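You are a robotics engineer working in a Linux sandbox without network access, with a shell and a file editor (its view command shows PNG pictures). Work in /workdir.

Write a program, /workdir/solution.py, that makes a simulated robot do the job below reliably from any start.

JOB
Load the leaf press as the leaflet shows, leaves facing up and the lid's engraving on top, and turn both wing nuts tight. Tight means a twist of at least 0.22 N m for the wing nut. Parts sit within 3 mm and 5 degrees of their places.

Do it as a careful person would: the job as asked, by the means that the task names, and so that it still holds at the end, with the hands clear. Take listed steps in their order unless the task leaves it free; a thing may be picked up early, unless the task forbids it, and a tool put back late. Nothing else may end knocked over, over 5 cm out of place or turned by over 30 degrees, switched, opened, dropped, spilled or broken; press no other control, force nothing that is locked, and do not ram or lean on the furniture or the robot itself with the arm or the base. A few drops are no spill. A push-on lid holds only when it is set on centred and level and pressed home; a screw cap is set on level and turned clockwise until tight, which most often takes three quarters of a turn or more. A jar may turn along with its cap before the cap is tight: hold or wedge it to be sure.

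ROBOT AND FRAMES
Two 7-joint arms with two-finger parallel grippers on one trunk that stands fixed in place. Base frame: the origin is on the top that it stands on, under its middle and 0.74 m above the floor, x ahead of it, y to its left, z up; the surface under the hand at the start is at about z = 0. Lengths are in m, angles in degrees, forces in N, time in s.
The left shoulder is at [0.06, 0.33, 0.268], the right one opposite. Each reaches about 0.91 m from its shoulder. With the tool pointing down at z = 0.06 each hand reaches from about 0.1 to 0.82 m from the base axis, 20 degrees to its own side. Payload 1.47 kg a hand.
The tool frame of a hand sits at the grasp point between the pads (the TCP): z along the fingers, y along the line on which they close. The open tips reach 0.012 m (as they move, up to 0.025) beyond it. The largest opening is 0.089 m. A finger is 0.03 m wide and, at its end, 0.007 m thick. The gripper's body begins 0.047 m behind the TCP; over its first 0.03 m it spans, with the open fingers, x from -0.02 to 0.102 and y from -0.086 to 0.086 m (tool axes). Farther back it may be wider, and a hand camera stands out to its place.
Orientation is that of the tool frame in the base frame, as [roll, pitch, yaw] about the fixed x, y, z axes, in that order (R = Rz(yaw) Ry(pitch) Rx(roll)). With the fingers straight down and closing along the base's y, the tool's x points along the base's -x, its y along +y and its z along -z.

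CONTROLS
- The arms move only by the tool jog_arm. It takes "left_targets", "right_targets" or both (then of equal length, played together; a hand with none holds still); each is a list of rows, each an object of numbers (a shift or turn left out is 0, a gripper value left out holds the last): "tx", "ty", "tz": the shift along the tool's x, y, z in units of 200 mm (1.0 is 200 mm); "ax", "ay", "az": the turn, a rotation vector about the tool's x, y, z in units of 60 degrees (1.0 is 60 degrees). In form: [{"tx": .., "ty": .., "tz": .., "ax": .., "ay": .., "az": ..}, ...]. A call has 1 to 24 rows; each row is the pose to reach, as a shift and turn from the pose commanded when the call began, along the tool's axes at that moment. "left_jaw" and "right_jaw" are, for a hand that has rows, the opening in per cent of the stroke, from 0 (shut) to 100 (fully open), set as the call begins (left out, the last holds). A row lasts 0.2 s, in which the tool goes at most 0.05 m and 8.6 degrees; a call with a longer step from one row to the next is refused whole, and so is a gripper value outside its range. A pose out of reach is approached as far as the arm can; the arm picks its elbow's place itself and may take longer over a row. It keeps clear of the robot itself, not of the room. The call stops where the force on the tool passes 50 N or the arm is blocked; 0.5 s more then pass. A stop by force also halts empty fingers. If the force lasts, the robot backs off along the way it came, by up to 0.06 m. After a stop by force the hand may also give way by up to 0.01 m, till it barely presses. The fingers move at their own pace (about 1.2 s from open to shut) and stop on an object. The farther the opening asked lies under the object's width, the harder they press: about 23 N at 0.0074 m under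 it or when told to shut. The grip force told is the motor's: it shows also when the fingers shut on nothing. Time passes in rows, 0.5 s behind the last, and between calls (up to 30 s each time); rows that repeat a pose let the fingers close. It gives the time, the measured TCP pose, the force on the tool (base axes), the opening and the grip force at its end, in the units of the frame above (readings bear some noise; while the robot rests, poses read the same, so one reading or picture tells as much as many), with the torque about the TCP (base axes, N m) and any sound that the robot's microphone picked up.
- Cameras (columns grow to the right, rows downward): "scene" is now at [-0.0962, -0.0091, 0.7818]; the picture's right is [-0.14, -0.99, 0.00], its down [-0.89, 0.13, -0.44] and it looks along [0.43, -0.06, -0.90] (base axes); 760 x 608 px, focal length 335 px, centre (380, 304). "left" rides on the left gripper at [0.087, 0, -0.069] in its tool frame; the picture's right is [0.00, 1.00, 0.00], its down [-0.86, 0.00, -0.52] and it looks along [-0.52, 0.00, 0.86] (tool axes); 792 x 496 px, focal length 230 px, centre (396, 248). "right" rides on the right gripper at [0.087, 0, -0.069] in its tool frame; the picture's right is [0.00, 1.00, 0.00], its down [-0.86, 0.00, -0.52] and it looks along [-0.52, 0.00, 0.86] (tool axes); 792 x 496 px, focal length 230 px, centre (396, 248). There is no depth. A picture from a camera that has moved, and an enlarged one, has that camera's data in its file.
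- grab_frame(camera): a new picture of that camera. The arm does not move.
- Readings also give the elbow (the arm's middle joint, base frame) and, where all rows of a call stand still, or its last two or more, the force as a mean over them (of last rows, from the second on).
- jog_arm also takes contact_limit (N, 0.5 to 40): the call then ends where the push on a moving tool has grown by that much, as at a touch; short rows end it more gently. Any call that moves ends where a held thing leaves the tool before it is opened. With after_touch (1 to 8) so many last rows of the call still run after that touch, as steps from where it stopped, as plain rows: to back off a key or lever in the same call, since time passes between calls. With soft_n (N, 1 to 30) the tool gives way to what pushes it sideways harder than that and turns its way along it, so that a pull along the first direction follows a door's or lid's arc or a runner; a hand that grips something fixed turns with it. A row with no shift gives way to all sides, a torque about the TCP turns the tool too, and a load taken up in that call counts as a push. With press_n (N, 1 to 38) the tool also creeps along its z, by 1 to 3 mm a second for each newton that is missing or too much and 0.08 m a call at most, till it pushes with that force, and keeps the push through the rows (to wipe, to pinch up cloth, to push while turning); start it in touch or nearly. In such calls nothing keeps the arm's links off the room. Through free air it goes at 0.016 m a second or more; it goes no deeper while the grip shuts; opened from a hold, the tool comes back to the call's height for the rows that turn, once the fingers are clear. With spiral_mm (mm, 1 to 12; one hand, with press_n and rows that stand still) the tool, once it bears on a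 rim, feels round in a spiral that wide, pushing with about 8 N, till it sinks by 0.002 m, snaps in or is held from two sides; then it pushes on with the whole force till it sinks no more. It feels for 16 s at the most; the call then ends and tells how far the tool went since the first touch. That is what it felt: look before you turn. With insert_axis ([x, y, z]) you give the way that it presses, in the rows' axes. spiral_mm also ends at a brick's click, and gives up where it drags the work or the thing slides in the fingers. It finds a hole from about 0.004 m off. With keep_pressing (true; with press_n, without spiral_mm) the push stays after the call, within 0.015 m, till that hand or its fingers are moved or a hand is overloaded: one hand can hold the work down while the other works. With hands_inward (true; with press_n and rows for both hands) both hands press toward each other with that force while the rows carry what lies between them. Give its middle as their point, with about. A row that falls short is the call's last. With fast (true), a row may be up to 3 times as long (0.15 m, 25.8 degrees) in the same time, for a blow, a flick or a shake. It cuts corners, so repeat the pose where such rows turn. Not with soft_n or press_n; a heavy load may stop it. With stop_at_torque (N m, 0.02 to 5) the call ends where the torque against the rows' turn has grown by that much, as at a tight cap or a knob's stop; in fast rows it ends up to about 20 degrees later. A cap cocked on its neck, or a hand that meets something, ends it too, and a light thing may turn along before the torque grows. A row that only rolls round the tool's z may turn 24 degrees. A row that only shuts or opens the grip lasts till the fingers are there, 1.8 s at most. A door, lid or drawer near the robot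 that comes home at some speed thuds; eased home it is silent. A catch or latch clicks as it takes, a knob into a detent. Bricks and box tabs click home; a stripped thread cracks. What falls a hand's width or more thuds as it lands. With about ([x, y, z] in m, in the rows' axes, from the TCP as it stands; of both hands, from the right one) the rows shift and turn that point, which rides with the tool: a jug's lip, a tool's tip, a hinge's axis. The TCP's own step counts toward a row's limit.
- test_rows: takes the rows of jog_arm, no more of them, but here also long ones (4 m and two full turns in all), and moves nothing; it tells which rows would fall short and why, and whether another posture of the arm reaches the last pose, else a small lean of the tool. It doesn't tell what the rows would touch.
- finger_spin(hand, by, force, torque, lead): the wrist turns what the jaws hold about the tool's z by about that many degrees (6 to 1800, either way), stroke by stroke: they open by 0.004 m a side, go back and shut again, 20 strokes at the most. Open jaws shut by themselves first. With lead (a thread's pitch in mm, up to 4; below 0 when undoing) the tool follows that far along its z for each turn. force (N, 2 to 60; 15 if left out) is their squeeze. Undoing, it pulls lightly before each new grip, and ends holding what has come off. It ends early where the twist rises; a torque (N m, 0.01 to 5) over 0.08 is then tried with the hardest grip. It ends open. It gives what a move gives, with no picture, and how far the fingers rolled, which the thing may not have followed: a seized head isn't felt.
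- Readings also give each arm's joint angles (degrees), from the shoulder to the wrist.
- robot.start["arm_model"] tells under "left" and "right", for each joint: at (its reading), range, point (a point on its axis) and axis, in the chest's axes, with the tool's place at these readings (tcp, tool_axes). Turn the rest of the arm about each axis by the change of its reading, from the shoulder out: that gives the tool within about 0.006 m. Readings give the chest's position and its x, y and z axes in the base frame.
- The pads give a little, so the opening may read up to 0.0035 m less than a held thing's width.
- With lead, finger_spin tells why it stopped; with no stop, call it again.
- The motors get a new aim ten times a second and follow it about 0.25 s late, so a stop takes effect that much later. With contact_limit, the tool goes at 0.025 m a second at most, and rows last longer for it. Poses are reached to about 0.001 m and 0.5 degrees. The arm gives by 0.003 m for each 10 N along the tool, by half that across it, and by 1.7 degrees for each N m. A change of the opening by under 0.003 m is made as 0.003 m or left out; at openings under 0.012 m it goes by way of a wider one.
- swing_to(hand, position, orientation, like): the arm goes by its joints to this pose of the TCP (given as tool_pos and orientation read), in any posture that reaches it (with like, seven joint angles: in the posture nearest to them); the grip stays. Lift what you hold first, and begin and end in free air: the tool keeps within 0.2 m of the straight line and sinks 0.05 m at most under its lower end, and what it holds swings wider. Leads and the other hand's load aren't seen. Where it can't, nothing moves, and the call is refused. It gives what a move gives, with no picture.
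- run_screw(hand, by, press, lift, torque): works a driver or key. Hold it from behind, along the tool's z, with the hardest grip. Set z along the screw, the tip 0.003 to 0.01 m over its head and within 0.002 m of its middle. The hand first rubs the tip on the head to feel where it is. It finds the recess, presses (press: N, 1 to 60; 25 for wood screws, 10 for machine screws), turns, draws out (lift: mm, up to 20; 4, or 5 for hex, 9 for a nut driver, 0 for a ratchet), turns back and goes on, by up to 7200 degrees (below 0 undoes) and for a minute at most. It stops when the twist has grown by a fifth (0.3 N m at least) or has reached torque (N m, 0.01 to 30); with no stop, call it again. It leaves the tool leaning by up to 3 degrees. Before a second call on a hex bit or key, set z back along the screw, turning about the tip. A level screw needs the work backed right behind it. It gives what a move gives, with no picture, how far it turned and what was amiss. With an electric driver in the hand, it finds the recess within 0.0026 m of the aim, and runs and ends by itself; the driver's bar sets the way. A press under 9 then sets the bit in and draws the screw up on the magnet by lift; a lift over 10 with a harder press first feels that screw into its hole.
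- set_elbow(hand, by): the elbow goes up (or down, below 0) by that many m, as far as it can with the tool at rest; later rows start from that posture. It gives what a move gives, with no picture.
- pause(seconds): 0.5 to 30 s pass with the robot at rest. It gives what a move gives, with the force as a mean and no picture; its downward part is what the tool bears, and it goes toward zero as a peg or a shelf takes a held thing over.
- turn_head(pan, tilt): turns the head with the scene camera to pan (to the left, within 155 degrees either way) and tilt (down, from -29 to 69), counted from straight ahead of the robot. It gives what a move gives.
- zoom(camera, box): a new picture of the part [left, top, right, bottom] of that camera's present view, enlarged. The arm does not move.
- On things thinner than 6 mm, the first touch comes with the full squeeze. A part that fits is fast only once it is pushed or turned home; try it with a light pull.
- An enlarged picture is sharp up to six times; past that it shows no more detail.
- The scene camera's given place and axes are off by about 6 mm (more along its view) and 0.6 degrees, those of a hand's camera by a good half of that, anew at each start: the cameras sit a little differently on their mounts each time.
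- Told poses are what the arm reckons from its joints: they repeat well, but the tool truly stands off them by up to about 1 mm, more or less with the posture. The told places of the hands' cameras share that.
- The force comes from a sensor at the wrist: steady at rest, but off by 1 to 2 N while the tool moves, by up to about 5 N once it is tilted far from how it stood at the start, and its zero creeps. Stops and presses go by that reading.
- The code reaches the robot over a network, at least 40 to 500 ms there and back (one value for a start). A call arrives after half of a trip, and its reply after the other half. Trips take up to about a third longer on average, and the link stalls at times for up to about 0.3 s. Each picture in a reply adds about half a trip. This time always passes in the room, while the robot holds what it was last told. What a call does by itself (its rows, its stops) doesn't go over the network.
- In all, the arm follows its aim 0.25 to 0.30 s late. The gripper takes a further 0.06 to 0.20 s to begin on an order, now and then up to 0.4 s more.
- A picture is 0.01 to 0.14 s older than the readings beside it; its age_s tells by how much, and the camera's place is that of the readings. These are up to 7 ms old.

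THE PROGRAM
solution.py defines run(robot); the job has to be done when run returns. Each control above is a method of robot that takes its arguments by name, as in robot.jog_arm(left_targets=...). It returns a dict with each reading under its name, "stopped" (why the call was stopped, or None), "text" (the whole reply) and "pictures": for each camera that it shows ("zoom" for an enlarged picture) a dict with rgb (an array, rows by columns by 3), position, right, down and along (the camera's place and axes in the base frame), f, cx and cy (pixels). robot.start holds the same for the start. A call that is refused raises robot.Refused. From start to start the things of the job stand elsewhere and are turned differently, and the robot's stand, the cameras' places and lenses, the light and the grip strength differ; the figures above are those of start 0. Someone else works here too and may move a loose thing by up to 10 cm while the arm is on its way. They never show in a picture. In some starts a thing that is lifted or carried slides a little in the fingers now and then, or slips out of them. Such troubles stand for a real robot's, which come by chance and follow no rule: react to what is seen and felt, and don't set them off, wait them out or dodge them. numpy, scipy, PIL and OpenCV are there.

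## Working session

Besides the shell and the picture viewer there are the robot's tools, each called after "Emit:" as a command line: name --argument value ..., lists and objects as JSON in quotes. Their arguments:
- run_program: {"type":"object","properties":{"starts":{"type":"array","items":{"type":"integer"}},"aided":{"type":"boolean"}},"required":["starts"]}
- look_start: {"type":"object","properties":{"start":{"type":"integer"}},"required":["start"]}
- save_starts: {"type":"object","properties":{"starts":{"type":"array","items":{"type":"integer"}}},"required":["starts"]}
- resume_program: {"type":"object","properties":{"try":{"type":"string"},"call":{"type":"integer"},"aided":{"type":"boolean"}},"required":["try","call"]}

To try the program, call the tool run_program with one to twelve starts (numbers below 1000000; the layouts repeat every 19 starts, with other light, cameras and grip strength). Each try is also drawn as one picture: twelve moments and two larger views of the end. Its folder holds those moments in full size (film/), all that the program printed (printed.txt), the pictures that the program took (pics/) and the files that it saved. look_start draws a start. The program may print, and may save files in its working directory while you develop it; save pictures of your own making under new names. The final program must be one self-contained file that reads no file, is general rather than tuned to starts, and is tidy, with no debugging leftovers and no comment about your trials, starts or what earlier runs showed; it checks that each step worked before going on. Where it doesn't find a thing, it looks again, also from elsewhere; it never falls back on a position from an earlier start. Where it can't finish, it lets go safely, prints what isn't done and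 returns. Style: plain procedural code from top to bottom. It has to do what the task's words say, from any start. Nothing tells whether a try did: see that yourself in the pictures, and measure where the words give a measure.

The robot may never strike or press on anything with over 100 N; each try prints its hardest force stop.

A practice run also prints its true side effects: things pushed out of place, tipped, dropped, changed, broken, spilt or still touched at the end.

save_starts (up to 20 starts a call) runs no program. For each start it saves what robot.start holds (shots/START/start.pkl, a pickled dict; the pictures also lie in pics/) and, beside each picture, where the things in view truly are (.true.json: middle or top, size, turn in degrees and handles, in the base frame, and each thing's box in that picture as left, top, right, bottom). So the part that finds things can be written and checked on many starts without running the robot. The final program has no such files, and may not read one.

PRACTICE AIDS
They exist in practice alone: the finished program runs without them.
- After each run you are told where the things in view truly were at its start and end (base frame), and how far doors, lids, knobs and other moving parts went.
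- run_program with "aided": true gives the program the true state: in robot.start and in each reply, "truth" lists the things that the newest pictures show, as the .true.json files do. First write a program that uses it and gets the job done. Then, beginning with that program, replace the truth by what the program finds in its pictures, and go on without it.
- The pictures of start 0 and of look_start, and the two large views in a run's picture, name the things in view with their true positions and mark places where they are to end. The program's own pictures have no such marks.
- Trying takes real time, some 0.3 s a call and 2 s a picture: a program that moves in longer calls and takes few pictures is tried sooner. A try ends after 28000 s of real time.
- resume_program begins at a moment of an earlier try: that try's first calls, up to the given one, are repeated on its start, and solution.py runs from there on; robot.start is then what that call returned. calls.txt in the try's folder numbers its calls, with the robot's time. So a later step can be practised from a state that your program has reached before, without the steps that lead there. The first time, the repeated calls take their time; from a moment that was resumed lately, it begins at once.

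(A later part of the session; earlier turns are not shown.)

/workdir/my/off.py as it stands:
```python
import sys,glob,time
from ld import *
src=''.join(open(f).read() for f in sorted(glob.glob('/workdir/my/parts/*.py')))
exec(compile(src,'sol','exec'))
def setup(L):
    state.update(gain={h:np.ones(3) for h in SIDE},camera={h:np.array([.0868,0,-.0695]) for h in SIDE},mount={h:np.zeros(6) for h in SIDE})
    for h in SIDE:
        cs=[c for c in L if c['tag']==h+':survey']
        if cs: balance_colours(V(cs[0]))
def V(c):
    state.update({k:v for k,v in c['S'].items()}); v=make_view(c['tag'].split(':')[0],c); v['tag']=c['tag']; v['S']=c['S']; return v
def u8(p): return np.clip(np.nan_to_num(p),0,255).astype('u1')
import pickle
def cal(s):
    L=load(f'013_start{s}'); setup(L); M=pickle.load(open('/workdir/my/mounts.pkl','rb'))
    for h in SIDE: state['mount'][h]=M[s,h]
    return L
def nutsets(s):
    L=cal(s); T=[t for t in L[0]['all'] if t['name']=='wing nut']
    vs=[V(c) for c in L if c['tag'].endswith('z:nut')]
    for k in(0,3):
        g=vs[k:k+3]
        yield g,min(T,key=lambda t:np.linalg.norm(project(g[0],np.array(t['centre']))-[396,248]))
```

```bash
cd /workdir/my; cat parts/b_pics.py parts/c_plates.py parts/e_nuts.py; cat dev.py; cat build.sh; cat mkres.py; cat fn.sh
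```

```text
# ---------------------------------------------------------------- pictures

def make_view(hand, picture):
    """A white-balanced picture with the camera's told place; state["mount"] holds the correction to that."""
    rgb = (picture["rgb"] * state["gain"][hand]).astype(np.float32)
    return {"rgb": rgb, "hand": hand, "f": picture["f"], "centre": np.array([picture["cx"], picture["cy"]]),
            "told_at": from_local(tool(hand), state["camera"][hand]),
            "told_axes": np.column_stack([picture["right"], picture["down"], picture["along"]])}


def camera(view, mount=None):
    mount = state["mount"][view["hand"]] if mount is None else mount
    return {"at": view["told_at"] + view["told_axes"] @ mount[:3],
            "axes": view["told_axes"] @ Rotation.from_rotvec(mount[3:]).as_matrix()}


def project(view, points, mount=None):
    local = to_local(camera(view, mount), points)
    return view["centre"] + view["f"] * local[..., :2] / np.maximum(local[..., 2:], 1e-3)


def sample(view, pixels, past_fingers=False):
    """Colours at a 2-D array of pixel places; NaN outside the picture and where the fingers may be in the way."""
    spots = np.clip(pixels - 0.5, -9, 9999).astype(np.float32)
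    colours = cv2.remap(view["rgb"], spots, None, cv2.INTER_LINEAR, borderValue=(np.nan,) * 3)
    if not past_fingers:
        colours[pixels[..., 1] - view["centre"][1] > 0.15 * view["f"]] = np.nan
    return colours


def grid(centre, half, step):
    """Level points round a centre, indexed [x, y]."""
    counts = np.round(np.broadcast_to(half, 2) / step).astype(int)
    x, y = np.meshgrid(*(np.arange(-n, n + 1) * step for n in counts), indexing="ij")
    return centre + np.stack([x, y, 0 * x], -1)


def top_view(views, points):
    """What the views show at a grid of points; later views lie over earlier ones."""
    picture = np.full(points.shape, np.nan, np.float32)
    for view in views:
        pixels = project(view, points)
        middle = np.array(points.shape[:2]) // 2
        shrink = np.linalg.norm(pixels[tuple(middle)] - pixels[tuple(middle + [0, 1])])
        if shrink > 1.2:
            view = dict(view, rgb=cv2.GaussianBlur(view["rgb"], (0, 0), 0.45 * min(shrink, 12)))
        colours = sample(view, pixels)
        picture = np.where(np.isfinite(colours), colours, picture)
    return picture


def peaks(score, spacing, floor, count):
    """Indices of the highest local maxima, best first."""
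    found = np.argwhere((score == maximum_filter(score, spacing)) & (score > floor))
    return [tuple(index) for index in found[np.argsort(-score[tuple(found.T)])][:count]]


# ---------------------------------------------------------------- the board and the plates: base, layers and lid

def ramp(value, low, high):
    return np.nan_to_num(np.clip((value - low) / (high - low), 0, 1))


def colour_masks(picture):
    """Soft masks of the colours that matter. The table, paler than the press, counts half as wood."""
    log = np.log(picture + 5)
    red, green, blue = np.moveaxis(log, -1, 0)
    masks = {"plain": ramp(np.ptp(log, axis=-1), 0.22, 0.12) * ramp(picture.max(-1), 45, 70),
             "teal": ramp(green - red, 0.1, 0.2) * ramp(blue - green, 0.3, 0.2) * ramp(blue - green, -0.2, -0.1),
             "red": ramp(red - green, 0.45, 0.6),
             "yellow": ramp(green - blue, 0.5, 0.7) * ramp(red - green, 0.0, 0.08),
             "green": ramp(green - blue, 0.15, 0.3) * ramp(green - red, 0.05, 0.15)}
    leaves = np.maximum.reduce([masks["red"], masks["yellow"], masks["green"]])
    masks["paper"] = np.maximum(masks["plain"], cv2.dilate(leaves, np.ones((3, 3))))
    warm = (ramp(red - blue, 0.1, 0.2) + ramp(red - blue - state["table_warmth"], 0.05, 0.13)) / 2
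    masks["wood"] = warm * (1 - leaves)
    return masks


def find_plates(views, centre, half):
    """The plates that lie about a centre, at about its height; of each kind the best match comes first."""
    step = 0.002
    points = grid(centre, half, step)
    picture = top_view(views, points)
    masks = dict(colour_masks(picture), light=np.nan_to_num(np.log(picture[..., 0] + 5)))
    shape, size = picture.shape[:2], int(np.hypot(*picture.shape[:2]))
    kinds = {"red": 0.22, "yellow": 0.22, "green": 0.22, "felt": 0.3, "lid": 0.2, "base": 0.17}
    best = {kind: np.zeros((2, *shape)) for kind in kinds}
    for yaw in range(0, 180, 3):
        warp = cv2.getRotationMatrix2D((shape[1] // 2, shape[0] // 2), -yaw, 1)
        warp[:, 2] += size // 2 - np.array(shape[::-1]) // 2
        turned = {name: cv2.warpAffine(mask.astype(np.float32), warp, (size, size)) for name, mask in masks.items()}

        def means(name, box, offsets, axis=0):
            mean = cv2.blur(turned[name], (round(box[1] / step) | 1, round(box[0] / step) | 1))
            return [np.roll(mean, round(offset / step), axis) for offset in offsets]

        def leaves(name):
            return means(name, (0.014, 0.014), (-0.026, 0.026))

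        def filled(name):
            inside = means(name, (0.032, 0.048), (-0.07, -0.035, 0, 0.035, 0.07))
            outside = means(name, (0.006, 0.05), (-0.098, 0.098)) + means(name, (0.17, 0.006), (-0.034, 0.034), 1)
            return np.min(inside, 0) - 0.5 * np.max(outside, 0) - 0.5 * np.mean(outside, 0)

        paper, wood = filled("paper"), filled("wood")
        face = np.min(means("light", (0.01, 0.04), (-0.056, 0.056)), 0)
        engraved = ramp(face - np.max(leaves("light"), 0), 0.1, 0.45)
        scores = {kind: paper * np.min(leaves(kind), 0) for kind in ("red", "yellow", "green")}
        scores.update(felt=paper * np.min(leaves("plain"), 0) * (face < np.log(185)),
                      lid=wood * engraved, base=wood * (1 - engraved))
        for kind, score in scores.items():
            score = cv2.warpAffine(score.astype(np.float32), warp, shape[::-1], flags=cv2.WARP_INVERSE_MAP | cv2.INTER_LINEAR)
            best[kind][1][score > best[kind][0]] = yaw
            best[kind][0] = np.maximum(best[kind][0], score)
    plates = []
    for kind, floor in kinds.items():
        score, yaw = best[kind]
        for index in peaks(gaussian_filter(score, 0.8), 21, floor, 4):
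            if not any(np.all(np.abs(to_local(other, points[index])[:2]) < (0.1, 0.02)) for other in plates):
                plates.append({"kind": kind, "at": points[index], "axes": turn("z", yaw[index]), "score": score[index]})
    return plates


def find_board(views):
    """The teal board, or None. What lies on it counts as board."""
    points = grid(np.array([0.3, -0.17, BOARD_TOP]), (0.26, 0.55), 0.002)
    teal = cv2.morphologyEx((colour_masks(top_view(views, points))["teal"] > 0.5).astype(np.uint8), cv2.MORPH_OPEN, np.ones((5, 5)))
    count, labels, stats, _ = cv2.connectedComponentsWithStats(teal)
    if count < 2:
        return None
    spots = points[labels == 1 + stats[1:, cv2.CC_STAT_AREA].argmax()]
    middle, size, yaw = cv2.minAreaRect(spots[:, :2].astype(np.float32))
    if abs(max(size) - BOARD_LENGTH) > 0.04 or abs(min(size) - BOARD_WIDTH) > 0.025:
        return None
    board = {"at": np.array([*middle, BOARD_TOP]), "axes": turn("z", wrap(yaw, 90))}
    return fit_level(views[:1], board, outline(BOARD_WIDTH, BOARD_LENGTH), (0.006, 0.004))


def balance_colours(view):
    """Takes the brightest patches on the table for white paper, and notes how warm the table then looks."""
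    picture = top_view([view], grid(np.array([0.3, -0.17, RISER_TOP]), (0.17, 0.5), 0.004)).reshape(-1, 3)
    picture = picture[np.isfinite(picture).all(1)]
    low, high = np.percentile(picture[:, 2], [94, 98])
    gain = 230 / np.median(picture[(picture[:, 2] >= low) & (picture[:, 2] <= high)], 0)
    state["gain"][view["hand"]] *= gain
    view["rgb"] *= gain
    warmth = np.log((picture[:, 0] * gain[0] + 5) / (picture[:, 2] * gain[2] + 5))
    state["table_warmth"] = np.median(warmth[warmth > 0.15])


# ---------------------------------------------------------------- the wing nuts

def nut_surface():
    """Points of a wing nut about its middle (x along the wings, z toward their tips) with normals and areas."""
    rows, step = [], 0.0017
    for side in (1, -1):
        for x in np.arange(HUB_RADIUS + step / 2, NUT_SPAN / 2, step):
            for z in np.arange(step / 2, NUT_HEIGHT, step):
                if cv2.pointPolygonTest((WING * 1e3).astype(np.float32), (x * 1e3, z * 1e3), False) > 0:
                    rows += [(side * x, face * 0.0015, z, 0, face, 0, step ** 2) for face in (1, -1)]
        for start, end in zip(WING[:-1], WING[1:]):
            length = np.linalg.norm(end - start)
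            count = int(length / 0.0025) + 1
            for x, z in start + np.outer((np.arange(count) + 0.5) / count, end - start):
                rows.append((side * x, 0, z, side * (end - start)[1] / length, 0, (start - end)[0] / length, 0.003 * length / count))
    for angle in np.radians(range(9, 360, 18)):
        x, y, arc = np.cos(angle), np.sin(angle), np.radians(18)
        rows += [(HUB_RADIUS * x, HUB_RADIUS * y, part * HUB_HEIGHT, x, y, 0, HUB_RADIUS * arc * HUB_HEIGHT / 4) for part in (0.12, 0.37, 0.63, 0.88)]
        rows += [(r * x, r * y, z, 0, 0, way, r * arc * 0.0018) for r in (0.004, 0.0058) for z, way in ((0, -1), (HUB_HEIGHT, 1))]
    return (np.array(rows) - [0, 0, NUT_HEIGHT / 2, 0, 0, 0, 0]).astype(np.float32)


NUT = nut_surface()


def steel_mask(picture):
    """What is neither as warm as wood nor as cold as the board, like steel that mirrors the ceiling."""
    smooth = cv2.GaussianBlur(picture, (0, 0), 0.8)
    red, green, blue = np.moveaxis(np.log(smooth + 5), -1, 0)
    return (ramp(red - blue, 0.22, 0.08) * ramp(green - red, 0.23, 0.11) * ramp(smooth.max(-1), 40, 65)).astype(np.float32)


def small_things(mask, step):
    size = round(0.017 / step) | 1
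    return cv2.morphologyEx(mask, cv2.MORPH_TOPHAT, cv2.getStructuringElement(cv2.MORPH_ELLIPSE, (size, size)))


def laid_flat(poses, lean, floor):
    """Poses (shift, rotation vector) changed as little as need be to rest on a floor, leaning so."""
    axes = Rotation.from_rotvec(poses[:, 3:]).as_matrix()
    yaw = np.degrees(np.arctan2(axes[:, 1, 0], axes[:, 0, 0])) + 180 * (axes[:, 2, 1] < 0)
    height = floor - np.min(NUT[:, :3] @ turn("x", lean)[2])
    return np.c_[poses[:, :2], np.full(len(yaw), height), Rotation.from_euler("xz", np.c_[0 * yaw + lean, yaw], degrees=True).as_rotvec()]


def fit_nut(views, near, floors):
    """The pose of the nut near a place, resting between two floor heights, by a random search on close views."""
    step, half = 0.0005, 0.045
    points = grid(near, half, step)
    masks = [small_things(steel_mask(top_view([view], points)), step) for view in views]
    rays = [(near - camera(view)["at"]) / np.linalg.norm(near - camera(view)["at"]) for view in views]
    random = np.random.default_rng(0)

    def score(poses, blurred):
        axes = Rotation.from_rotvec(poses[:, 3:]).as_matrix().astype(np.float32)
        spots = axes @ NUT[:, :3].T + poses[:, :3, None].astype(np.float32)
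        normals = axes @ NUT[:, 3:6].T
        total = 0
        for mask, ray in zip(blurred, np.float32(rays)):
            facing = -(ray @ normals)
            area = NUT[:, 6] * np.maximum(facing, 0) * np.clip((ray[2] + 2 * facing * normals[:, 2]) / 0.35, 0, 1)
            x, y = ((spots[:, axis] - spots[:, 2] * ray[axis] / ray[2] + half) / step for axis in (0, 1))
            total = total + np.sum(area * (cv2.remap(mask, y, x, cv2.INTER_LINEAR) - 0.45), 1)
        lowest = spots[:, 2].min(1) + near[2]
        return total * 1e6 / len(views) - (np.abs(lowest - np.clip(lowest, *floors)) / 0.001) ** 2

    def search(poses, stages, lean=None, floor=None):
        for blur, spread, keep, copies in stages:
            poses = poses if lean is None else laid_flat(poses, lean, floor - near[2])
            scores = score(poses, [gaussian_filter(mask, blur) for mask in masks])
            best = poses[np.argsort(-scores)[:keep]]
            children = np.repeat(best, copies, 0)
            children[:, :3] += random.normal(0, 0.0015 * spread, (len(children), 3))
            jolt = Rotation.from_rotvec(random.normal(0, 0.2 * spread, (len(children), 3)))
            children[:, 3:] = (jolt * Rotation.from_rotvec(children[:, 3:])).as_rotvec()
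            poses = np.r_[best, children]
        return {"kind": "nut", "at": near + best[0, :3], "axes": Rotation.from_rotvec(best[0, 3:]).as_matrix(), "score": scores.max()}

    blob = np.mean([gaussian_filter(mask, 0.004 / step) for mask in masks], 0)
    blob *= np.exp(-np.sum((points - near) ** 2, -1) / 0.04 ** 2)
    middle = points[np.unravel_index(blob.argmax(), blob.shape)] - near
    poses = np.c_[middle + random.normal(0, (0.006, 0.006, 0.002), (6000, 3)), Rotation.random(6000, 0).as_rotvec()]
    stages = [(4, 1.0, 150, 8)] * 4 + [(2, 0.5, 80, 10)] * 5 + [(1, 0.25, 30, 12)] * 6 + [(0.6, 0.1, 10, 25)] * 5
    flat = max((search(poses[:1500], stages[2::2], lean, floor) for lean in NUT_LEANS for floor in set(floors)), key=lambda fit: fit["score"])
    free = search(poses, stages)
    return flat if flat["score"] > free["score"] - 12 else free


def find_wings(view, middle):
    """The heading of the wings of the upright nut with this middle, seen from above, or None."""
    step, scores = 0.0003, []
    points = grid(middle + UP * (NUT_HEIGHT / 2 - 0.001), 0.024, step)
    steel = steel_mask(top_view([view], points))
    for angle in range(180):
        spots = grid(np.zeros(3), (0.0175, 0.0036), (step * 2)) @ turn("z", angle).T
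        x, y = (np.float32(spots[..., axis] / step + len(points) // 2) for axis in (0, 1))
        strip = cv2.remap(steel, y, x, cv2.INTER_LINEAR)
        ends = strip[:8].mean(0), strip[-8:].mean(0)
        scores.append(np.mean([end[4:-4].mean() - end[[0, -1]].mean() for end in ends]))
    return int(np.argmax(gaussian_filter1d(scores, 2, mode="wrap"))) if max(scores) > 0.25 else None




# ======== development wrapper (not part of the program)
import pickle as _pk, time as _t, traceback as _tb
_L=open('trace.txt','w',buffering=1); _P=[]; _TR={}; _D=[0]; _N=[0]; _NOW=[0]
np.set_printoptions(precision=4,suppress=True,linewidth=200)
def _w(*a): _L.write(f"{_N[0]:4d} {_NOW[0]:6.1f} "+'  '*_D[0]+' '.join(map(str,a))+'\n')
_C=open('calls2.txt','w',buffering=1)
class _Proxy:
    def __init__(s,r): s._r=r; s.start=r.start; s.Refused=r.Refused
    def __getattr__(s,n):
        def f(**k):
            _N[0]+=1
            try: r=getattr(s._r,n)(**k)
            except s._r.Refused as e: _w('REFUSED',n,e); raise
            _NOW[0]=r.get('time',_NOW[0])
            h=k.get('hand') or k.get('camera') or ('right' if 'right_targets' in k else 'left')
            if n in('grab_frame','zoom'):
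                c=dict(list(r['pictures'].values())[0]); c['png']=cv2.imencode('.jpg',c.pop('rgb'),[1,96])[1]; c['tag']=h+':'+n; c['call']=_N[0]
                c['S']={k:v for k,v in state.items() if k.startswith(('left_','right_'))}; c['truth']=r.get('truth'); c['gain']=state['gain'][h].copy(); c['mount']=state['mount'][h].copy(); c['camera']=state['camera'][h]; c['tw']=state.get('table_warmth'); _P.append(c)
                if r.get('truth'): _TR['now']=r['truth']
            elif n=='test_rows': _C.write(f"{_N[0]} test {h} {r['text'][:200]}\n")
            else:
                snd=[l for l in r['text'].split('\n') if 'sound' in l or 'heard' in l]
                _C.write(f"{_N[0]} {r['time']} {n} {h} n{len(k.get(h+'_targets',[]))} { {a:b for a,b in k.items() if 'targets' not in a and n=='jog_arm'} } {np.round(np.array(r[h+'_tool_pos'])*1e3,1).tolist()} {r[h+'_orientation']} F{r[h+'_ft_force']} T{r[h+'_wrist_torque'][2]} o{r[h+'_opening']} g{r[h+'_gripper_force']} J{np.round(r[h+'_joint angles']).astype(int).tolist()} {r['stopped'] or ''} {snd or ''}\n")
                if snd: _w('SOUND',snd)
                if r['stopped'] and 'contact_limit' not in k: _w('STOP',r['stopped'])
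            return r
        return f
_NM={'base':'press base','nut':'wing nut','washer':'washer','lid':'lid','felt':'felt','red':'red leaf blotter','green':'green leaf blotter','yellow':'yellow leaf blotter'}
def _err(t):
    T=[u for u in _TR.get('now',[]) if _NM[t['kind']] in u['name']]
    s=f"{t['kind']} {np.round(t['at']*1e3,1)} yaw {heading(t['axes'][:,0]):.1f} lean {lean_of(t):.1f}"
    if not T: return s
    u=min(T,key=lambda u:np.hypot(*(u['centre'][:2]-t['at'][:2])))
    return s+f" | err {np.round((t['at']-u['centre'])[:2]*1e3,1)} yaw {wrap(heading(t['axes'][:,0])-u['yaw'],180):.1f} tilt {u['tilt']} z {u['foot_top_z']}"
def _hook(name,post=None,enter=True):
    f=globals()[name]
    def g(*a,**k):
        short=[x if isinstance(x,(str,int)) else x.get('kind','') if isinstance(x,dict) else '' for x in a]
        if enter: _w('>',name,*[x for x in short if x!=''])
        _D[0]+=enter
        try: r=f(*a,**k)
        except Trouble as e:
            if not getattr(e,'told',0): _w('!!',name,e); e.told=1
            raise
        finally: _D[0]-=enter
        if post: 
            x=post(r,*a)
            if x: _w('=',name,x)
        return r
    globals()[name]=g
for _n in 'prepare load_layer load_washer load_nut move_plate move_nut start_nut run_down recover fetch_nut take_nut_on_bolt'.split(): _hook(_n)
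for _n in 'stand_up tip_over pick_upright tighten'.split(): _hook(_n,lambda r,*a:str(r))
_hook('run_down',lambda r,*a:str(state['nuts_on']),False)
_hook('in_place',lambda r,v,p,*a:p['kind']+' '+str(r) if not r else '',False)
_hook('first_in_reach',lambda r,h,o,*a:f"{h} none of {len(o)}" if r is None else f"{h} cost {r.get('cost',0):.1f} crowd {crowding(r['poses'][-1]):.1f} of {len(o)}" if len(o)>100 else '',False)
_hook('find_wings',lambda r,*a:str(r),False)
_hook('fit_plate',lambda r,*a:f"merit {state['dbg']:.2f}" if state['dbg']<1.4 else '',False)
_hook('examine',lambda r,t,h='?':h[0]+' '+_err(t),False)
_hook('calibrate',lambda r,*a:f"q {r:.2f} {np.round(state['mount'][a[0][0]['hand']][:3]*1e3,1)} mad {state['dbg'][1]*1e3:.2f}",False)
_hook('find_bolt',lambda r,v,near,*h:f"{None if r is None else np.round((r-near)[:2]*1e3,2)} s {state['dbg']:.2f}",False)
_hook('fit_nut',lambda r,*a:f"score {r['score']:.0f} "+_err(r),False)
#_hook('find_leaflet',lambda r,*a:f"{r['at']} {heading(r['axes'][:,0]):.1f} board {state['board']['at']} {heading(state['board']['axes'][:,0]):.1f}",False)
_hook('sightings',lambda r,v,k:k+' '+' '.join(f"{np.round(t['at']*1e3).astype(int).tolist()}:{t['score']:.2f}" for t in r[:5]),False)
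_hook('measure_held_plate',lambda r,*a:f"{np.round(state['held']['at']*1e3,2)} {np.round(Rotation.from_matrix(state['held']['axes']@turn('y',180)).as_euler('xyz',degrees=True),2)}",False)
_hook('pick',lambda r,h,t,g:f"{h[0]} {t['kind']} {np.round(state['held']['at']*1e3,1)} yaw {yaw_of(tool(h)):.0f} lean {180-lean_of(tool(h)):.0f} o {state[h+'_opening']} g {state[h+'_gripper_force']}",False)
_hook('slip_over_bolts',lambda r,h,p:f"at {np.round((held_thing()['at']-p['at'])*1e3,1)}",False)
_hook('low_carry',lambda r,*a:f"{r:.3f}",False)
_hook('washer_in_view',lambda r,h,p:f"{None if r is None else np.round((r['at']-p)*1e3,1)}",False)
_fo=fit_outline
def fit_outline(*a,**k):
    r=_fo(*a,**k); _C.write(f"   fit {np.round(r['at']*1e3,1)} lean {lean_of(r):.1f} sup {r['support']:.2f}\n"); return r
_persist=persist
def persist(step,*a):
    _pk.dump({k:v for k,v in state.items() if k not in('robot','pictures','dbg')},open(f'state_{_N[0]}.pkl','wb'))
    return _persist(step,*a)
_T0=_t.time(); _CAP=[7,5400]; _TRB=[0]
class _Stop(Exception): pass
_recover=recover
def recover():
    _TRB[0]+=1
    if _TRB[0]>_CAP[0] or _t.time()-_T0>_CAP[1]: raise _Stop()
    return _recover()
_run=run
def run(robot):
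    t0=_t.time()
    try: (globals().get('_main') or _run)(_Proxy(robot))
    except _Stop: _w('DEV CAP'); print('DEV CAP')
    except BaseException: _w(_tb.format_exc()); raise
    finally: _w('END real',round(_t.time()-t0),'cpu',round(_t.process_time())); _pk.dump(_P,open('log.pkl','wb'))
#!/bin/bash
cd /workdir/my; cat parts/*.py > ../solution.py
for f in "$@"; do cat $f >> ../solution.py; done
python -m pyflakes ../solution.py 2>/dev/null; python -c "import ast;ast.parse(open('/workdir/solution.py').read())"; wc -l ../solution.py
import sys,base64,zlib
run,call,steps=sys.argv[1],int(sys.argv[2]),sys.argv[3]
b=base64.b64encode(zlib.compress(open(f'/workdir/runs/{run}/state_{call}.pkl','rb').read())).decode()
open('res.py','w').write(f'''
def _main(robot):
    import base64,zlib
    state.update(_pk.loads(zlib.decompress(base64.b64decode("{b}"))))
    state.update(robot.start,robot=robot); _N[0]={call}; state['nuts_on']=dict(state['nuts_on'] or {{}})
    try:
        for step,arg in [{steps}]: persist(step,arg)
        print("DONE")
    except Trouble as t: print("Stopped",t)
    recover(); park("left"); park("right")
''')
c () 
{ 
    awk -v a=$2 -v b=$3 '{n=$1+0; if ($1=="fit") {if(on) print} else {on=(n>=a&&n<=b); if(on&&$2!="test"&&$3!="pause") print}}' $1/calls2.txt | sed "s/jog_arm //; s/stopped in row/SIR/; s/(right hand): //; s/(left hand): //; s/the force on the tool changed.*/force/; s/'contact_limit'/cl/; s/\(_jaw': [0-9]*\)\.[0-9]*/\1/; s/, /,/g" | cut -c1-175
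}
t () 
{ 
    cut -c1-${4:-150} ${R:-021}_start$1/trace.txt | awk -v a=$2 -v b=$3 '$1>=a&&$1<=b' | grep -v "> recover" | sed 's/  */ /g'
}
```

```bash
cd /workdir/my; cat parts/d_edges.py parts/f_round.py; sed -n '/^def _main/,$p' ../runs/025_start1/solution.py; ls ../runs | tail -30
```

```text
# ---------------------------------------------------------------- fitting outlines to edges

def outline(length, width, holes=False):
    """Points on a rectangle's sides, and on the plates' holes, with their outward normals."""
    rows = []
    for side in (1, -1):
        rows += [(x, side * width / 2, 0, 0, side, 0) for x in np.linspace(0.01 - length / 2, length / 2 - 0.01, 41)]
        rows += [(side * length / 2, y, 0, side, 0, 0) for y in np.linspace(0.009 - width / 2, width / 2 - 0.009, 15)]
        for angle in np.radians(range(0, 360, 20)) if holes else ():
            x, y = np.cos(angle), np.sin(angle)
            rows.append((side * BOLT_SPACING / 2 + 0.00375 * x, 0.00375 * y, 0, -x, -y, 0))
    return np.array(rows, float)


def find_edges(view, thing, shape, reach, mount=None, past_fingers=False):
    """Searches across each outline point for the place where the colour changes most."""
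    points, normals = from_local(thing, shape[:, :3]), shape[:, 3:] @ thing["axes"].T
    tangents = np.cross(thing["axes"][:, 2], normals)
    offsets = np.linspace(-1.6 * reach, 1.6 * reach, 65)
    lines = points[:, None] + offsets[:, None] * normals[:, None]
    colours = np.mean([sample(view, project(view, lines + shift * tangents[:, None], mount), past_fingers)
                       for shift in (-0.0006, 0, 0.0006)], 0)
    pixels, along, across = (project(view, points + 1e-4 * way, mount) for way in (0, tangents, normals))
    direction = (along - pixels)[:, ::-1] * [1, -1]
    direction /= np.linalg.norm(direction, axis=1, keepdims=True) + 1e-9
    scale = np.sum((across - pixels) * direction, 1) * 1e4
    spread = np.clip(max(0.0003, 0.7 / np.median(np.abs(scale))) / (offsets[1] - offsets[0]), 1.5, 6)
    change = np.linalg.norm(gaussian_filter1d(colours, spread, 1, order=1), axis=2)[:, 11:-11] * spread * 2.5
    good = np.isfinite(change).all(1)
    change = np.nan_to_num(change)
    best = change.argmax(1)
    good &= (best > 0) & (best < change.shape[1] - 1) & (change.max(1) > 12)
    before, peak, after = (change[good, best[good] + shift] for shift in (-1, 0, 1))
    found = offsets[11] + (best[good] + (after - before) / (4 * peak - 2 * before - 2 * after + 1e-9)) * (offsets[1] - offsets[0])
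    side_shows = np.sum((camera(view, mount)["at"] - points) * normals, 1)[good] > 0
    return {"shape": shape[good], "weight": np.where(side_shows, 0.35, 1.0), "scale": scale[good], "direction": direction[good],
            "pixels": project(view, points[good] + found[:, None] * normals[good], mount)}


def edge_gaps(view, thing, edges, bloom, mount=None):
    """How far, in metres, the outline lies outside the edges found. Bright things look wider by bloom."""
    pixels = project(view, from_local(thing, edges["shape"][:, :3]), mount)
    return np.sum((pixels - edges["pixels"]) * edges["direction"], 1) / edges["scale"] + bloom


def tempered(gaps, tolerance):
    return np.sign(gaps) * np.sqrt(np.log1p((gaps / tolerance) ** 2))


def fit_outline(views, thing, shape, reaches, leeway, past_fingers=False):
    """Moves a thing, within about its leeway in six coordinates, till its outline lies on the edges in the views."""
    leeway, step = np.r_[leeway, 0.0002], np.zeros(7)
    for reach in reaches:
        found = [find_edges(view, shifted(thing, step * leeway), shape, reach, None, past_fingers) for view in views]

        def gaps(step):
            moved = shifted(thing, step * leeway)
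            return np.concatenate([edge_gaps(view, moved, edges, step[6] * leeway[6]) for view, edges in zip(views, found)])

        weight = np.concatenate([edges["weight"] for edges in found])
        step = least_squares(lambda step: np.r_[weight * tempered(gaps(step), reach / 8), step], step, diff_step=None).x
    return dict(shifted(thing, step * leeway), support=np.sum(np.abs(gaps(step)) < reach / 3) / len(shape) / len(views))


def fit_level(views, thing, shape, reaches):
    return fit_outline(views, thing, shape, reaches, (0.01, 0.01, 1e-7, 1e-7, 1e-7, 0.1))


def support(view, plate, shape, reach):
    """The share of a plate's sides or of its ends, whichever is less, at which the view has an edge."""
    edges = find_edges(view, plate, shape, reach)
    on_ends = edges["shape"][np.abs(edge_gaps(view, plate, edges, 0)) < reach / 2, 3] != 0
    return min(np.sum(on_ends) / np.sum(shape[:, 3] != 0), np.sum(~on_ends) / np.sum(shape[:, 3] == 0))


def calibrate(views, plates):
    """Finds how a hand's camera truly sits on its mount from several views of plates at known heights."""
    hand, shape = views[0]["hand"], outline(LENGTH, WIDTH)
    leeway = np.r_[[0.008] * 3, [0.01] * 3, 0.0003, np.tile([0.02, 0.02, 0.1], len(plates))]
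    step = np.zeros(len(leeway))

    def unpack(step):
        values = step * leeway
        moved = [shifted(plate, np.array([x, y, 0, 0, 0, yaw])) for plate, (x, y, yaw) in zip(plates, values[7:].reshape(-1, 3))]
        return values[:6], values[6], moved

    stages = [(count, reach) for count in range(1, len(views) + 1) for reach in (0.014 if count < 4 else 0.008, 0.005)]
    for count, reach in stages + [(len(views), 0.003), (len(views), 0.002)]:
        mount, _, moved = unpack(step)
        found = [(view, index, find_edges(view, plate, shape, reach, mount)) for view in views[:count] for index, plate in enumerate(moved)]
        weight = np.concatenate([edges["weight"] for _, _, edges in found])

        def gaps(step):
            mount, bloom, moved = unpack(step)
            return np.concatenate([edge_gaps(view, moved[index], edges, bloom, mount) for view, index, edges in found])

        step = least_squares(lambda step: np.r_[weight * tempered(gaps(step), reach / 6), step], step, max_nfev=12).x
    state["mount"][hand] = unpack(step)[0]
    state["dbg"] = unpack(step), np.median(np.abs(gaps(step))), len(weight)
    return np.sum(np.abs(gaps(step)) < 0.0006) / len(shape) / len(plates) / len(views)


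# ---------------------------------------------------------------- bolts and washers

def ring_means(picture, step, inner, outer, offset=(0, 0), sectors=1):
    """For each place, the picture's means over the sectors of a ring round it."""
    count = int((outer + np.abs(offset).max()) / step) + 2
    x, y = (np.mgrid[-count:count + 1, -count:count + 1] * step - np.reshape(offset, (2, 1, 1)))
    radius, sector = np.hypot(x, y), np.floor(np.arctan2(y, x) / 2 / np.pi * sectors) % sectors
    ring = ramp(radius, inner - step / 2, inner + step / 2) * ramp(radius, outer + step / 2, outer - step / 2)
    kernels = [ring * (sector == index) for index in range(sectors)]
    return np.array([cv2.filter2D(picture, -1, (kernel / kernel.sum()).astype(np.float32)) for kernel in kernels])


def find_bolt(view, near, half, least):
    """A bolt's flat tip near a place, at that height: an even disc that stands out from the chamfer all round, the more so the farther off it is."""
    step = 0.00012
    points = grid(near, half + 0.004, step)
    light = np.nan_to_num(np.log(top_view([view], points).mean(2) + 20), nan=4.5).astype(np.float32)
    inside = ring_means(light, step, 0.0012, 0.0019, sectors=12)
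    outside = ring_means(light, step, 0.0021, 0.0026, sectors=12)
    middle = ring_means(light, step, -1, 0.0011)
    uneven = np.concatenate([inside, middle]).std(0)
    distance = np.linalg.norm(points - near, axis=2)
    score = np.sqrt(np.abs(inside - outside) + 0.005).mean(0) ** 2 - uneven - np.minimum(35 * distance, 0.14) - (distance > half)
    index = np.unravel_index(score.argmax(), score.shape)
    state["dbg"] = score[index]
    return points[index] if score[index] > least else None


def find_washers(views, centre, half):
    """The washers that lie about a centre, at about its height, best first."""
    step = 0.001 if np.max(half) > 0.05 else 0.0003
    points = grid(centre, half, step)
    steel = steel_mask(top_view(views, points))
    inside = ring_means(steel, step, 0.005, 0.0105, sectors=6)
    outside = ring_means(steel, step, 0.0118, 0.015, sectors=6)
    score = (inside - outside).mean(0) - 0.7 * (inside - outside).std(0)
    return [{"kind": "washer", "at": points[index], "axes": np.eye(3), "score": score[index]}
            for index in peaks(score, round(0.02 / step), 0.25, 6)]


def find_nut_spots(views, centre, half):
    """Places about a centre where a wing nut may lie, best first."""
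    points = grid(centre, half, 0.001)
    steel = small_things(steel_mask(top_view(views, points)), 0.001)
    steel = cv2.morphologyEx(steel, cv2.MORPH_OPEN, cv2.getStructuringElement(cv2.MORPH_ELLIPSE, (5, 5)))
    score = gaussian_filter(steel, 9) * 2 * np.pi * 81
    return [{"kind": "nut", "at": points[index], "axes": np.eye(3), "score": score[index]} for index in peaks(score, 21, 15, 40)]


def _main(robot):
    begin(robot)
    try:
        persist(prepare,'left'); persist(prepare,'right'); persist(place_press)
        def one(k):
            nut=[n for n in find('nut') if not n.get('done')]
            if not nut: return
            nut=nut[0]; _w('NUT',_err(nut))
            in_reach = from_shoulder("left", nut["at"])[0] < 0.69
            examine(nut,'left' if in_reach else 'right')
            if 65<lean_of(nut)<105 and in_reach and tip_over('left',nut): nut['done']=1; return
            move_nut(nut,np.zeros((0,3))); nut['done']=1
        persist(one,0); persist(one,1)
        print('DONE')
    except Trouble as t: print('Stopped',t)
    recover(); park('left'); park('right')
019_start0
020_start0
021_start1
021_start11
021_start13
021_start14
021_start15
021_start16
021_start17
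021_start18
021_start2
021_start5
021_start8
021_start9
022_start17
023_start17
024_start17
025_start1
025_start12
025_start13
025_start14
025_start15
025_start16
025_start17
025_start18
025_start2
025_start5
025_start8
025_start9
026_start13
```

```bash
cd /workdir/my; cat off2.py; cd ../runs; . ../my/fn.sh; R=025; for s in 13 14 18; do ls 025_start$s/state_*; t $s 100 2000 | grep -v "find_bolt" | head -40; done
```

```text
from off import *
def VV(c):
    h=c['tag'].split(':')[0]
    state.setdefault('gain',{}); state.setdefault('mount',{}); state.setdefault('camera',{})
    state['gain'][h]=c['gain']; state['mount'][h]=c['mount']; state['camera'][h]=c['camera']; state['table_warmth']=c['tw']
    return V(c)
def at_call(L,n): return [c for c in L if c['call']==n][0]
025_start13/state_0.pkl
025_start13/state_132.pkl
025_start13/state_26.pkl
025_start13/state_53.pkl
 104 181.5 = fit_nut score 164 nut [154.1 -20.7 6.6] yaw 114.7 lean 90.0 | err [0.1 1.3] yaw 0.7 tilt 90 z [0.0, 0.014]
 104 181.5 = examine ? nut [154.1 -20.7 6.6] yaw 114.7 lean 90.0 | err [0.1 1.3] yaw 0.7 tilt 90 z [0.0, 0.014]
 104 181.5 > move_plate base
 110 186.1 = examine ? base [ 400.7 -124. 24. ] yaw 45.5 lean 0.0 | err [-0.3 -0. ] yaw -0.5 tilt 0 z [0.009, 0.073]
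 117 197.9 = pick r base [ 0.7 -0. 10.2] yaw -134 lean 0 o 0.054 g 18.1
 118 197.9 = low_carry 0.039
 132 215.1 = examine r base [ 354. -113.6 24. ] yaw 90.9 lean 0.0 | err [-1. -0.6] yaw -0.1 tilt 0 z [0.009, 0.073]
 132 215.1 NUT nut [ 151.4 -272.2 6.6] yaw -108.3 lean 90.0 | err [-0.6 -0.2] yaw -0.3 tilt 90 z [0.0, 0.014]
 155 242.3 = fit_nut score 166 nut [ 151.3 -272. 6.6] yaw -107.4 lean 90.0 | err [-0.7 -0. ] yaw 0.6 tilt 90 z [0.0, 0.014]
 155 242.3 = examine l nut [ 151.3 -272. 6.6] yaw -107.4 lean 90.0 | err [-0.7 -0. ] yaw 0.6 tilt 90 z [0.0, 0.014]
 155 242.3 > tip_over left nut
 155 242.3 = first_in_reach left none of 0
 155 242.3 = tip_over False
 155 242.3 > move_nut nut
 172 242.3 = first_in_reach left none of 80
 191 252.4 = first_in_reach right none of 80
 191 252.4 !! move_nut neither hand can get at a wing nut
 191 252.4 NUT nut [ 151.3 -272. 6.6] yaw -107.4 lean 90.0 | err [-0.7 -0. ] yaw 0.6 tilt 90 z [0.0, 0.014]
 212 272.3 = fit_nut score 166 nut [ 151.3 -272.1 6.6] yaw -107.6 lean 90.0 | err [-0.7 -0.1] yaw 0.4 tilt 90 z [0.0, 0.014]
 212 272.3 = examine l nut [ 151.3 -272.1 6.6] yaw -107.6 lean 90.0 | err [-0.7 -0.1] yaw 0.4 tilt 90 z [0.0, 0.014]
 212 272.3 > tip_over left nut
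 212 272.3 = first_in_reach left none of 0
 212 272.3 = tip_over False
 212 272.3 > move_nut nut
 229 272.3 = first_in_reach left none of 81
 248 282.2 = first_in_reach right none of 81
 248 282.2 !! move_nut neither hand can get at a wing nut
 248 282.2 NUT nut [ 151.3 -272.1 6.6] yaw -107.6 lean 90.0 | err [-0.7 -0.1] yaw 0.4 tilt 90 z [0.0, 0.014]
 269 302.6 = fit_nut score 165 nut [ 151.5 -272.3 6.6] yaw -108.0 lean 90.0 | err [-0.5 -0.3] yaw 0.0 tilt 90 z [0.0, 0.014]
 269 302.6 = examine l nut [ 151.5 -272.3 6.6] yaw -108.0 lean 90.0 | err [-0.5 -0.3] yaw 0.0 tilt 90 z [0.0, 0.014]
 269 302.6 > tip_over left nut
 269 302.6 = first_in_reach left none of 0
 269 302.6 = tip_over False
 269 302.6 > move_nut nut
 286 302.6 = first_in_reach left none of 86
 305 312.7 = first_in_reach right none of 86
 305 312.7 !! move_nut neither hand can get at a wing nut
 305 312.7 NUT nut [ 151.5 -272.3 6.6] yaw -108.0 lean 90.0 | err [-0.5 -0.3] yaw 0.0 tilt 90 z [0.0, 0.014]
 326 332.7 = fit_nut score 166 nut [ 151.2 -272.1 6.6] yaw -108.1 lean 90.0 | err [-0.8 -0.1] yaw -0.1 tilt 90 z [0.0, 0.014]
 326 332.7 = examine l nut [ 151.2 -272.1 6.6] yaw -108.1 lean 90.0 | err [-0.8 -0.1] yaw -0.1 tilt 90 z [0.0, 0.014]
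025_start14/state_0.pkl
025_start14/state_100.pkl
025_start14/state_129.pkl
025_start14/state_26.pkl
025_start14/state_53.pkl
 100 195.5 = fit_nut score 66 nut [ 172.1 -305. 7.8] yaw 112.5 lean 152.9 | err [1.1 1. ] yaw 1.5 tilt 138 z [-0.003, 0.02]
 100 195.5 = examine ? nut [ 172.1 -305. 7.8] yaw 112.5 lean 152.9 | err [1.1 1. ] yaw 1.5 tilt 138 z [-0.003, 0.02]
 100 195.5 NUT nut [ 465.5 -164.5 15.6] yaw 49.5 lean 90.0 | err [ 0.5 -0.5] yaw 0.5 tilt 90 z [0.009, 0.023]
 112 214.3 = fit_nut score 171 nut [ 465.2 -164.3 15.6] yaw 48.8 lean 90.0 | err [ 0.2 -0.3] yaw -0.2 tilt 90 z [0.009, 0.023]
 112 214.3 = examine l nut [ 465.2 -164.3 15.6] yaw 48.8 lean 90.0 | err [ 0.2 -0.3] yaw -0.2 tilt 90 z [0.009, 0.023]
 112 214.3 > tip_over left nut
 112 214.3 = first_in_reach left none of 0
 112 214.3 = tip_over False
 112 214.3 > move_nut nut
 115 221.9 = first_in_reach right cost -3.5 crowd 0.0 of 140
 121 241.8 = pick r nut [-0.1 -0. 19.4] yaw 49 lean 0 o 0.0192 g 24.4
 122 241.8 = first_in_reach right cost 0.1 crowd 0.0 of 138
 122 241.8 = low_carry 0.104
 129 257.6 NUT nut [ 172.1 -305. 7.8] yaw 112.5 lean 152.9 | err [1.1 1. ] yaw 1.5 tilt 138 z [-0.003, 0.02]
 156 295.4 = fit_nut score 64 nut [ 171.9 -305.2 7.6] yaw 111.6 lean 150.5 | err [0.9 0.8] yaw 0.6 tilt 138 z [-0.003, 0.02]
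 156 295.4 = examine l nut [ 171.9 -305.2 7.6] yaw 111.6 lean 150.5 | err [0.9 0.8] yaw 0.6 tilt 138 z [-0.003, 0.02]
 156 295.4 > move_nut nut
 156 295.4 = first_in_reach left none of 10
 156 295.4 = first_in_reach right none of 10
 156 295.4 !! move_nut neither hand can get at a wing nut
 156 295.4 NUT nut [ 171.9 -305.2 7.6] yaw 111.6 lean 150.5 | err [0.9 0.8] yaw 0.6 tilt 138 z [-0.003, 0.02]
 184 320.5 = fit_nut score 63 nut [ 171.9 -305.1 7.3] yaw 111.4 lean 149.2 | err [0.9 0.9] yaw 0.4 tilt 138 z [-0.003, 0.02]
 184 320.5 = examine l nut [ 171.9 -305.1 7.3] yaw 111.4 lean 149.2 | err [0.9 0.9] yaw 0.4 tilt 138 z [-0.003, 0.02]
 184 320.5 > move_nut nut
 184 320.5 = first_in_reach left none of 10
 184 320.5 = first_in_reach right none of 10
 184 320.5 !! move_nut neither hand can get at a wing nut
 184 320.5 NUT nut [ 171.9 -305.1 7.3] yaw 111.4 lean 149.2 | err [0.9 0.9] yaw 0.4 tilt 138 z [-0.003, 0.02]
 212 345.7 = fit_nut score 64 nut [ 172.3 -305. 7.4] yaw 112.2 lean 152.1 | err [1.3 1. ] yaw 1.2 tilt 138 z [-0.003, 0.02]
 212 345.7 = examine l nut [ 172.3 -305. 7.4] yaw 112.2 lean 152.1 | err [1.3 1. ] yaw 1.2 tilt 138 z [-0.003, 0.02]
 212 345.7 > move_nut nut
 212 345.7 = first_in_reach left none of 10
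 212 345.7 = first_in_reach right none of 10
 212 345.7 !! move_nut neither hand can get at a wing nut
 212 345.7 NUT nut [ 172.3 -305. 7.4] yaw 112.2 lean 152.1 | err [1.3 1. ] yaw 1.2 tilt 138 z [-0.003, 0.02]
 240 371.1 = fit_nut score 64 nut [ 172.1 -305.2 7.7] yaw 112.5 lean 149.9 | err [1.1 0.8] yaw 1.5 tilt 138 z [-0.003, 0.02]
 240 371.1 = examine l nut [ 172.1 -305.2 7.7] yaw 112.5 lean 149.9 | err [1.1 0.8] yaw 1.5 tilt 138 z [-0.003, 0.02]
 240 371.1 > move_nut nut
 240 371.1 = first_in_reach left none of 10
 240 371.1 = first_in_reach right none of 10
025_start18/state_0.pkl
025_start18/state_185.pkl
025_start18/state_205.pkl
025_start18/state_26.pkl
025_start18/state_53.pkl
 110 191.9 = fit_nut score 169 nut [ 309.5 -260.1 15.6] yaw -66.5 lean 90.0 | err [ 0.5 -0.1] yaw -0.5 tilt 90 z [0.009, 0.023]
 110 191.9 = examine ? nut [ 309.5 -260.1 15.6] yaw -66.5 lean 90.0 | err [ 0.5 -0.1] yaw -0.5 tilt 90 z [0.009, 0.023]
 110 191.9 > move_nut nut
 111 191.9 = first_in_reach right cost -3.8 crowd 0.0 of 234
 116 209.3 = pick r nut [-0.8 0. 19.5] yaw -246 lean 0 o 0.0189 g 28.4
 117 209.3 = first_in_reach right cost 0.5 crowd 0.0 of 150
 117 209.3 = low_carry 0.104
 124 224.9 > move_plate base
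 131 230.0 = examine ? base [ 349.7 -152.4 24. ] yaw 152.2 lean 0.0 | err [0.7 0.6] yaw 0.2 tilt 0 z [0.009, 0.073]
 138 244.6 = pick r base [ 0.3 -0. 10.2] yaw -208 lean 0 o 0.0539 g 18.8
 139 244.6 = low_carry 0.090
 140 245.8 STOP stopped in row 4 (right hand): the held thing left the tool; the commanded pose is now the measured one
 140 245.8 !! move_plate the right arm was stopped: stopped in row 4 (right hand): the held thing left the tool; the commanded pose is now the meas
 151 253.9 = sightings base [347, -155, 22]:0.65 [355, -161, 60]:0.41 [437, 175, 60]:0.20 [457, 169, 22]:0.20 [395, 149, 22]:0.20
 157 262.0 = examine ? base [ 349.1 -154.4 24. ] yaw 152.1 lean 0.0 | err [ 0.1 -0.4] yaw 0.1 tilt 0 z [0.009, 0.073]
 157 262.0 > move_plate base
 163 266.0 = examine ? base [ 349.4 -154.1 24. ] yaw 152.0 lean 0.0 | err [ 0.4 -0.1] yaw 0.0 tilt 0 z [0.009, 0.073]
 170 280.1 = pick r base [ 0.4 -0. 9.7] yaw -208 lean 0 o 0.0539 g 19.5
 171 280.1 = low_carry 0.090
 185 302.1 = examine r base [ 301.4 -176.4 24. ] yaw 89.2 lean 0.0 | err [ 0.4 -0.4] yaw 0.2 tilt 0 z [0.009, 0.073]
 185 302.1 NUT nut [204.2 -95. 15.4] yaw 29.9 lean 89.9 | err [2.2 1. ] yaw -0.1 tilt 90 z [0.004, 0.027]
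 199 322.8 = fit_nut score 161 nut [201.7 -96. 15.6] yaw 31.8 lean 90.0 | err [-0.3 -0. ] yaw 1.8 tilt 90 z [0.004, 0.027]
 199 322.8 = examine l nut [201.7 -96. 15.6] yaw 31.8 lean 90.0 | err [-0.3 -0. ] yaw 1.8 tilt 90 z [0.004, 0.027]
 199 322.8 > tip_over left nut
 205 335.9 = tip_over True
 205 335.9 NUT nut [ 108.2 -230.6 6.6] yaw -139.7 lean 90.0 | err [-0.8 0.4] yaw 0.3 tilt 90 z [0.0, 0.014]
 222 354.3 = fit_nut score 165 nut [ 108.2 -230.6 6.6] yaw -140.0 lean 90.0 | err [-0.8 0.4] yaw -0.0 tilt 90 z [0.0, 0.014]
 222 354.3 = examine l nut [ 108.2 -230.6 6.6] yaw -140.0 lean 90.0 | err [-0.8 0.4] yaw -0.0 tilt 90 z [0.0, 0.014]
 222 354.3 > tip_over left nut
 222 354.3 = first_in_reach left none of 2
 222 354.3 = tip_over False
 222 354.3 > move_nut nut
 234 372.2 !! pick the fingers missed the nut
 236 374.7 NUT nut [ 108.2 -230.6 6.6] yaw -140.0 lean 90.0 | err [-0.8 0.4] yaw -0.0 tilt 90 z [0.0, 0.014]
 265 391.5 = fit_nut score 156 nut [ 110. -240.4 6.6] yaw -162.0 lean 90.0 | err [ 0. -0.4] yaw 0.0 tilt 90 z [-0.005, 0.018]
 265 391.5 = examine l nut [ 110. -240.4 6.6] yaw -162.0 lean 90.0 | err [ 0. -0.4] yaw 0.0 tilt 90 z [-0.005, 0.018]
 265 391.5 > tip_over left nut
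 265 391.5 = first_in_reach left none of 1
 265 391.5 = tip_over False
 265 391.5 > move_nut nut
```

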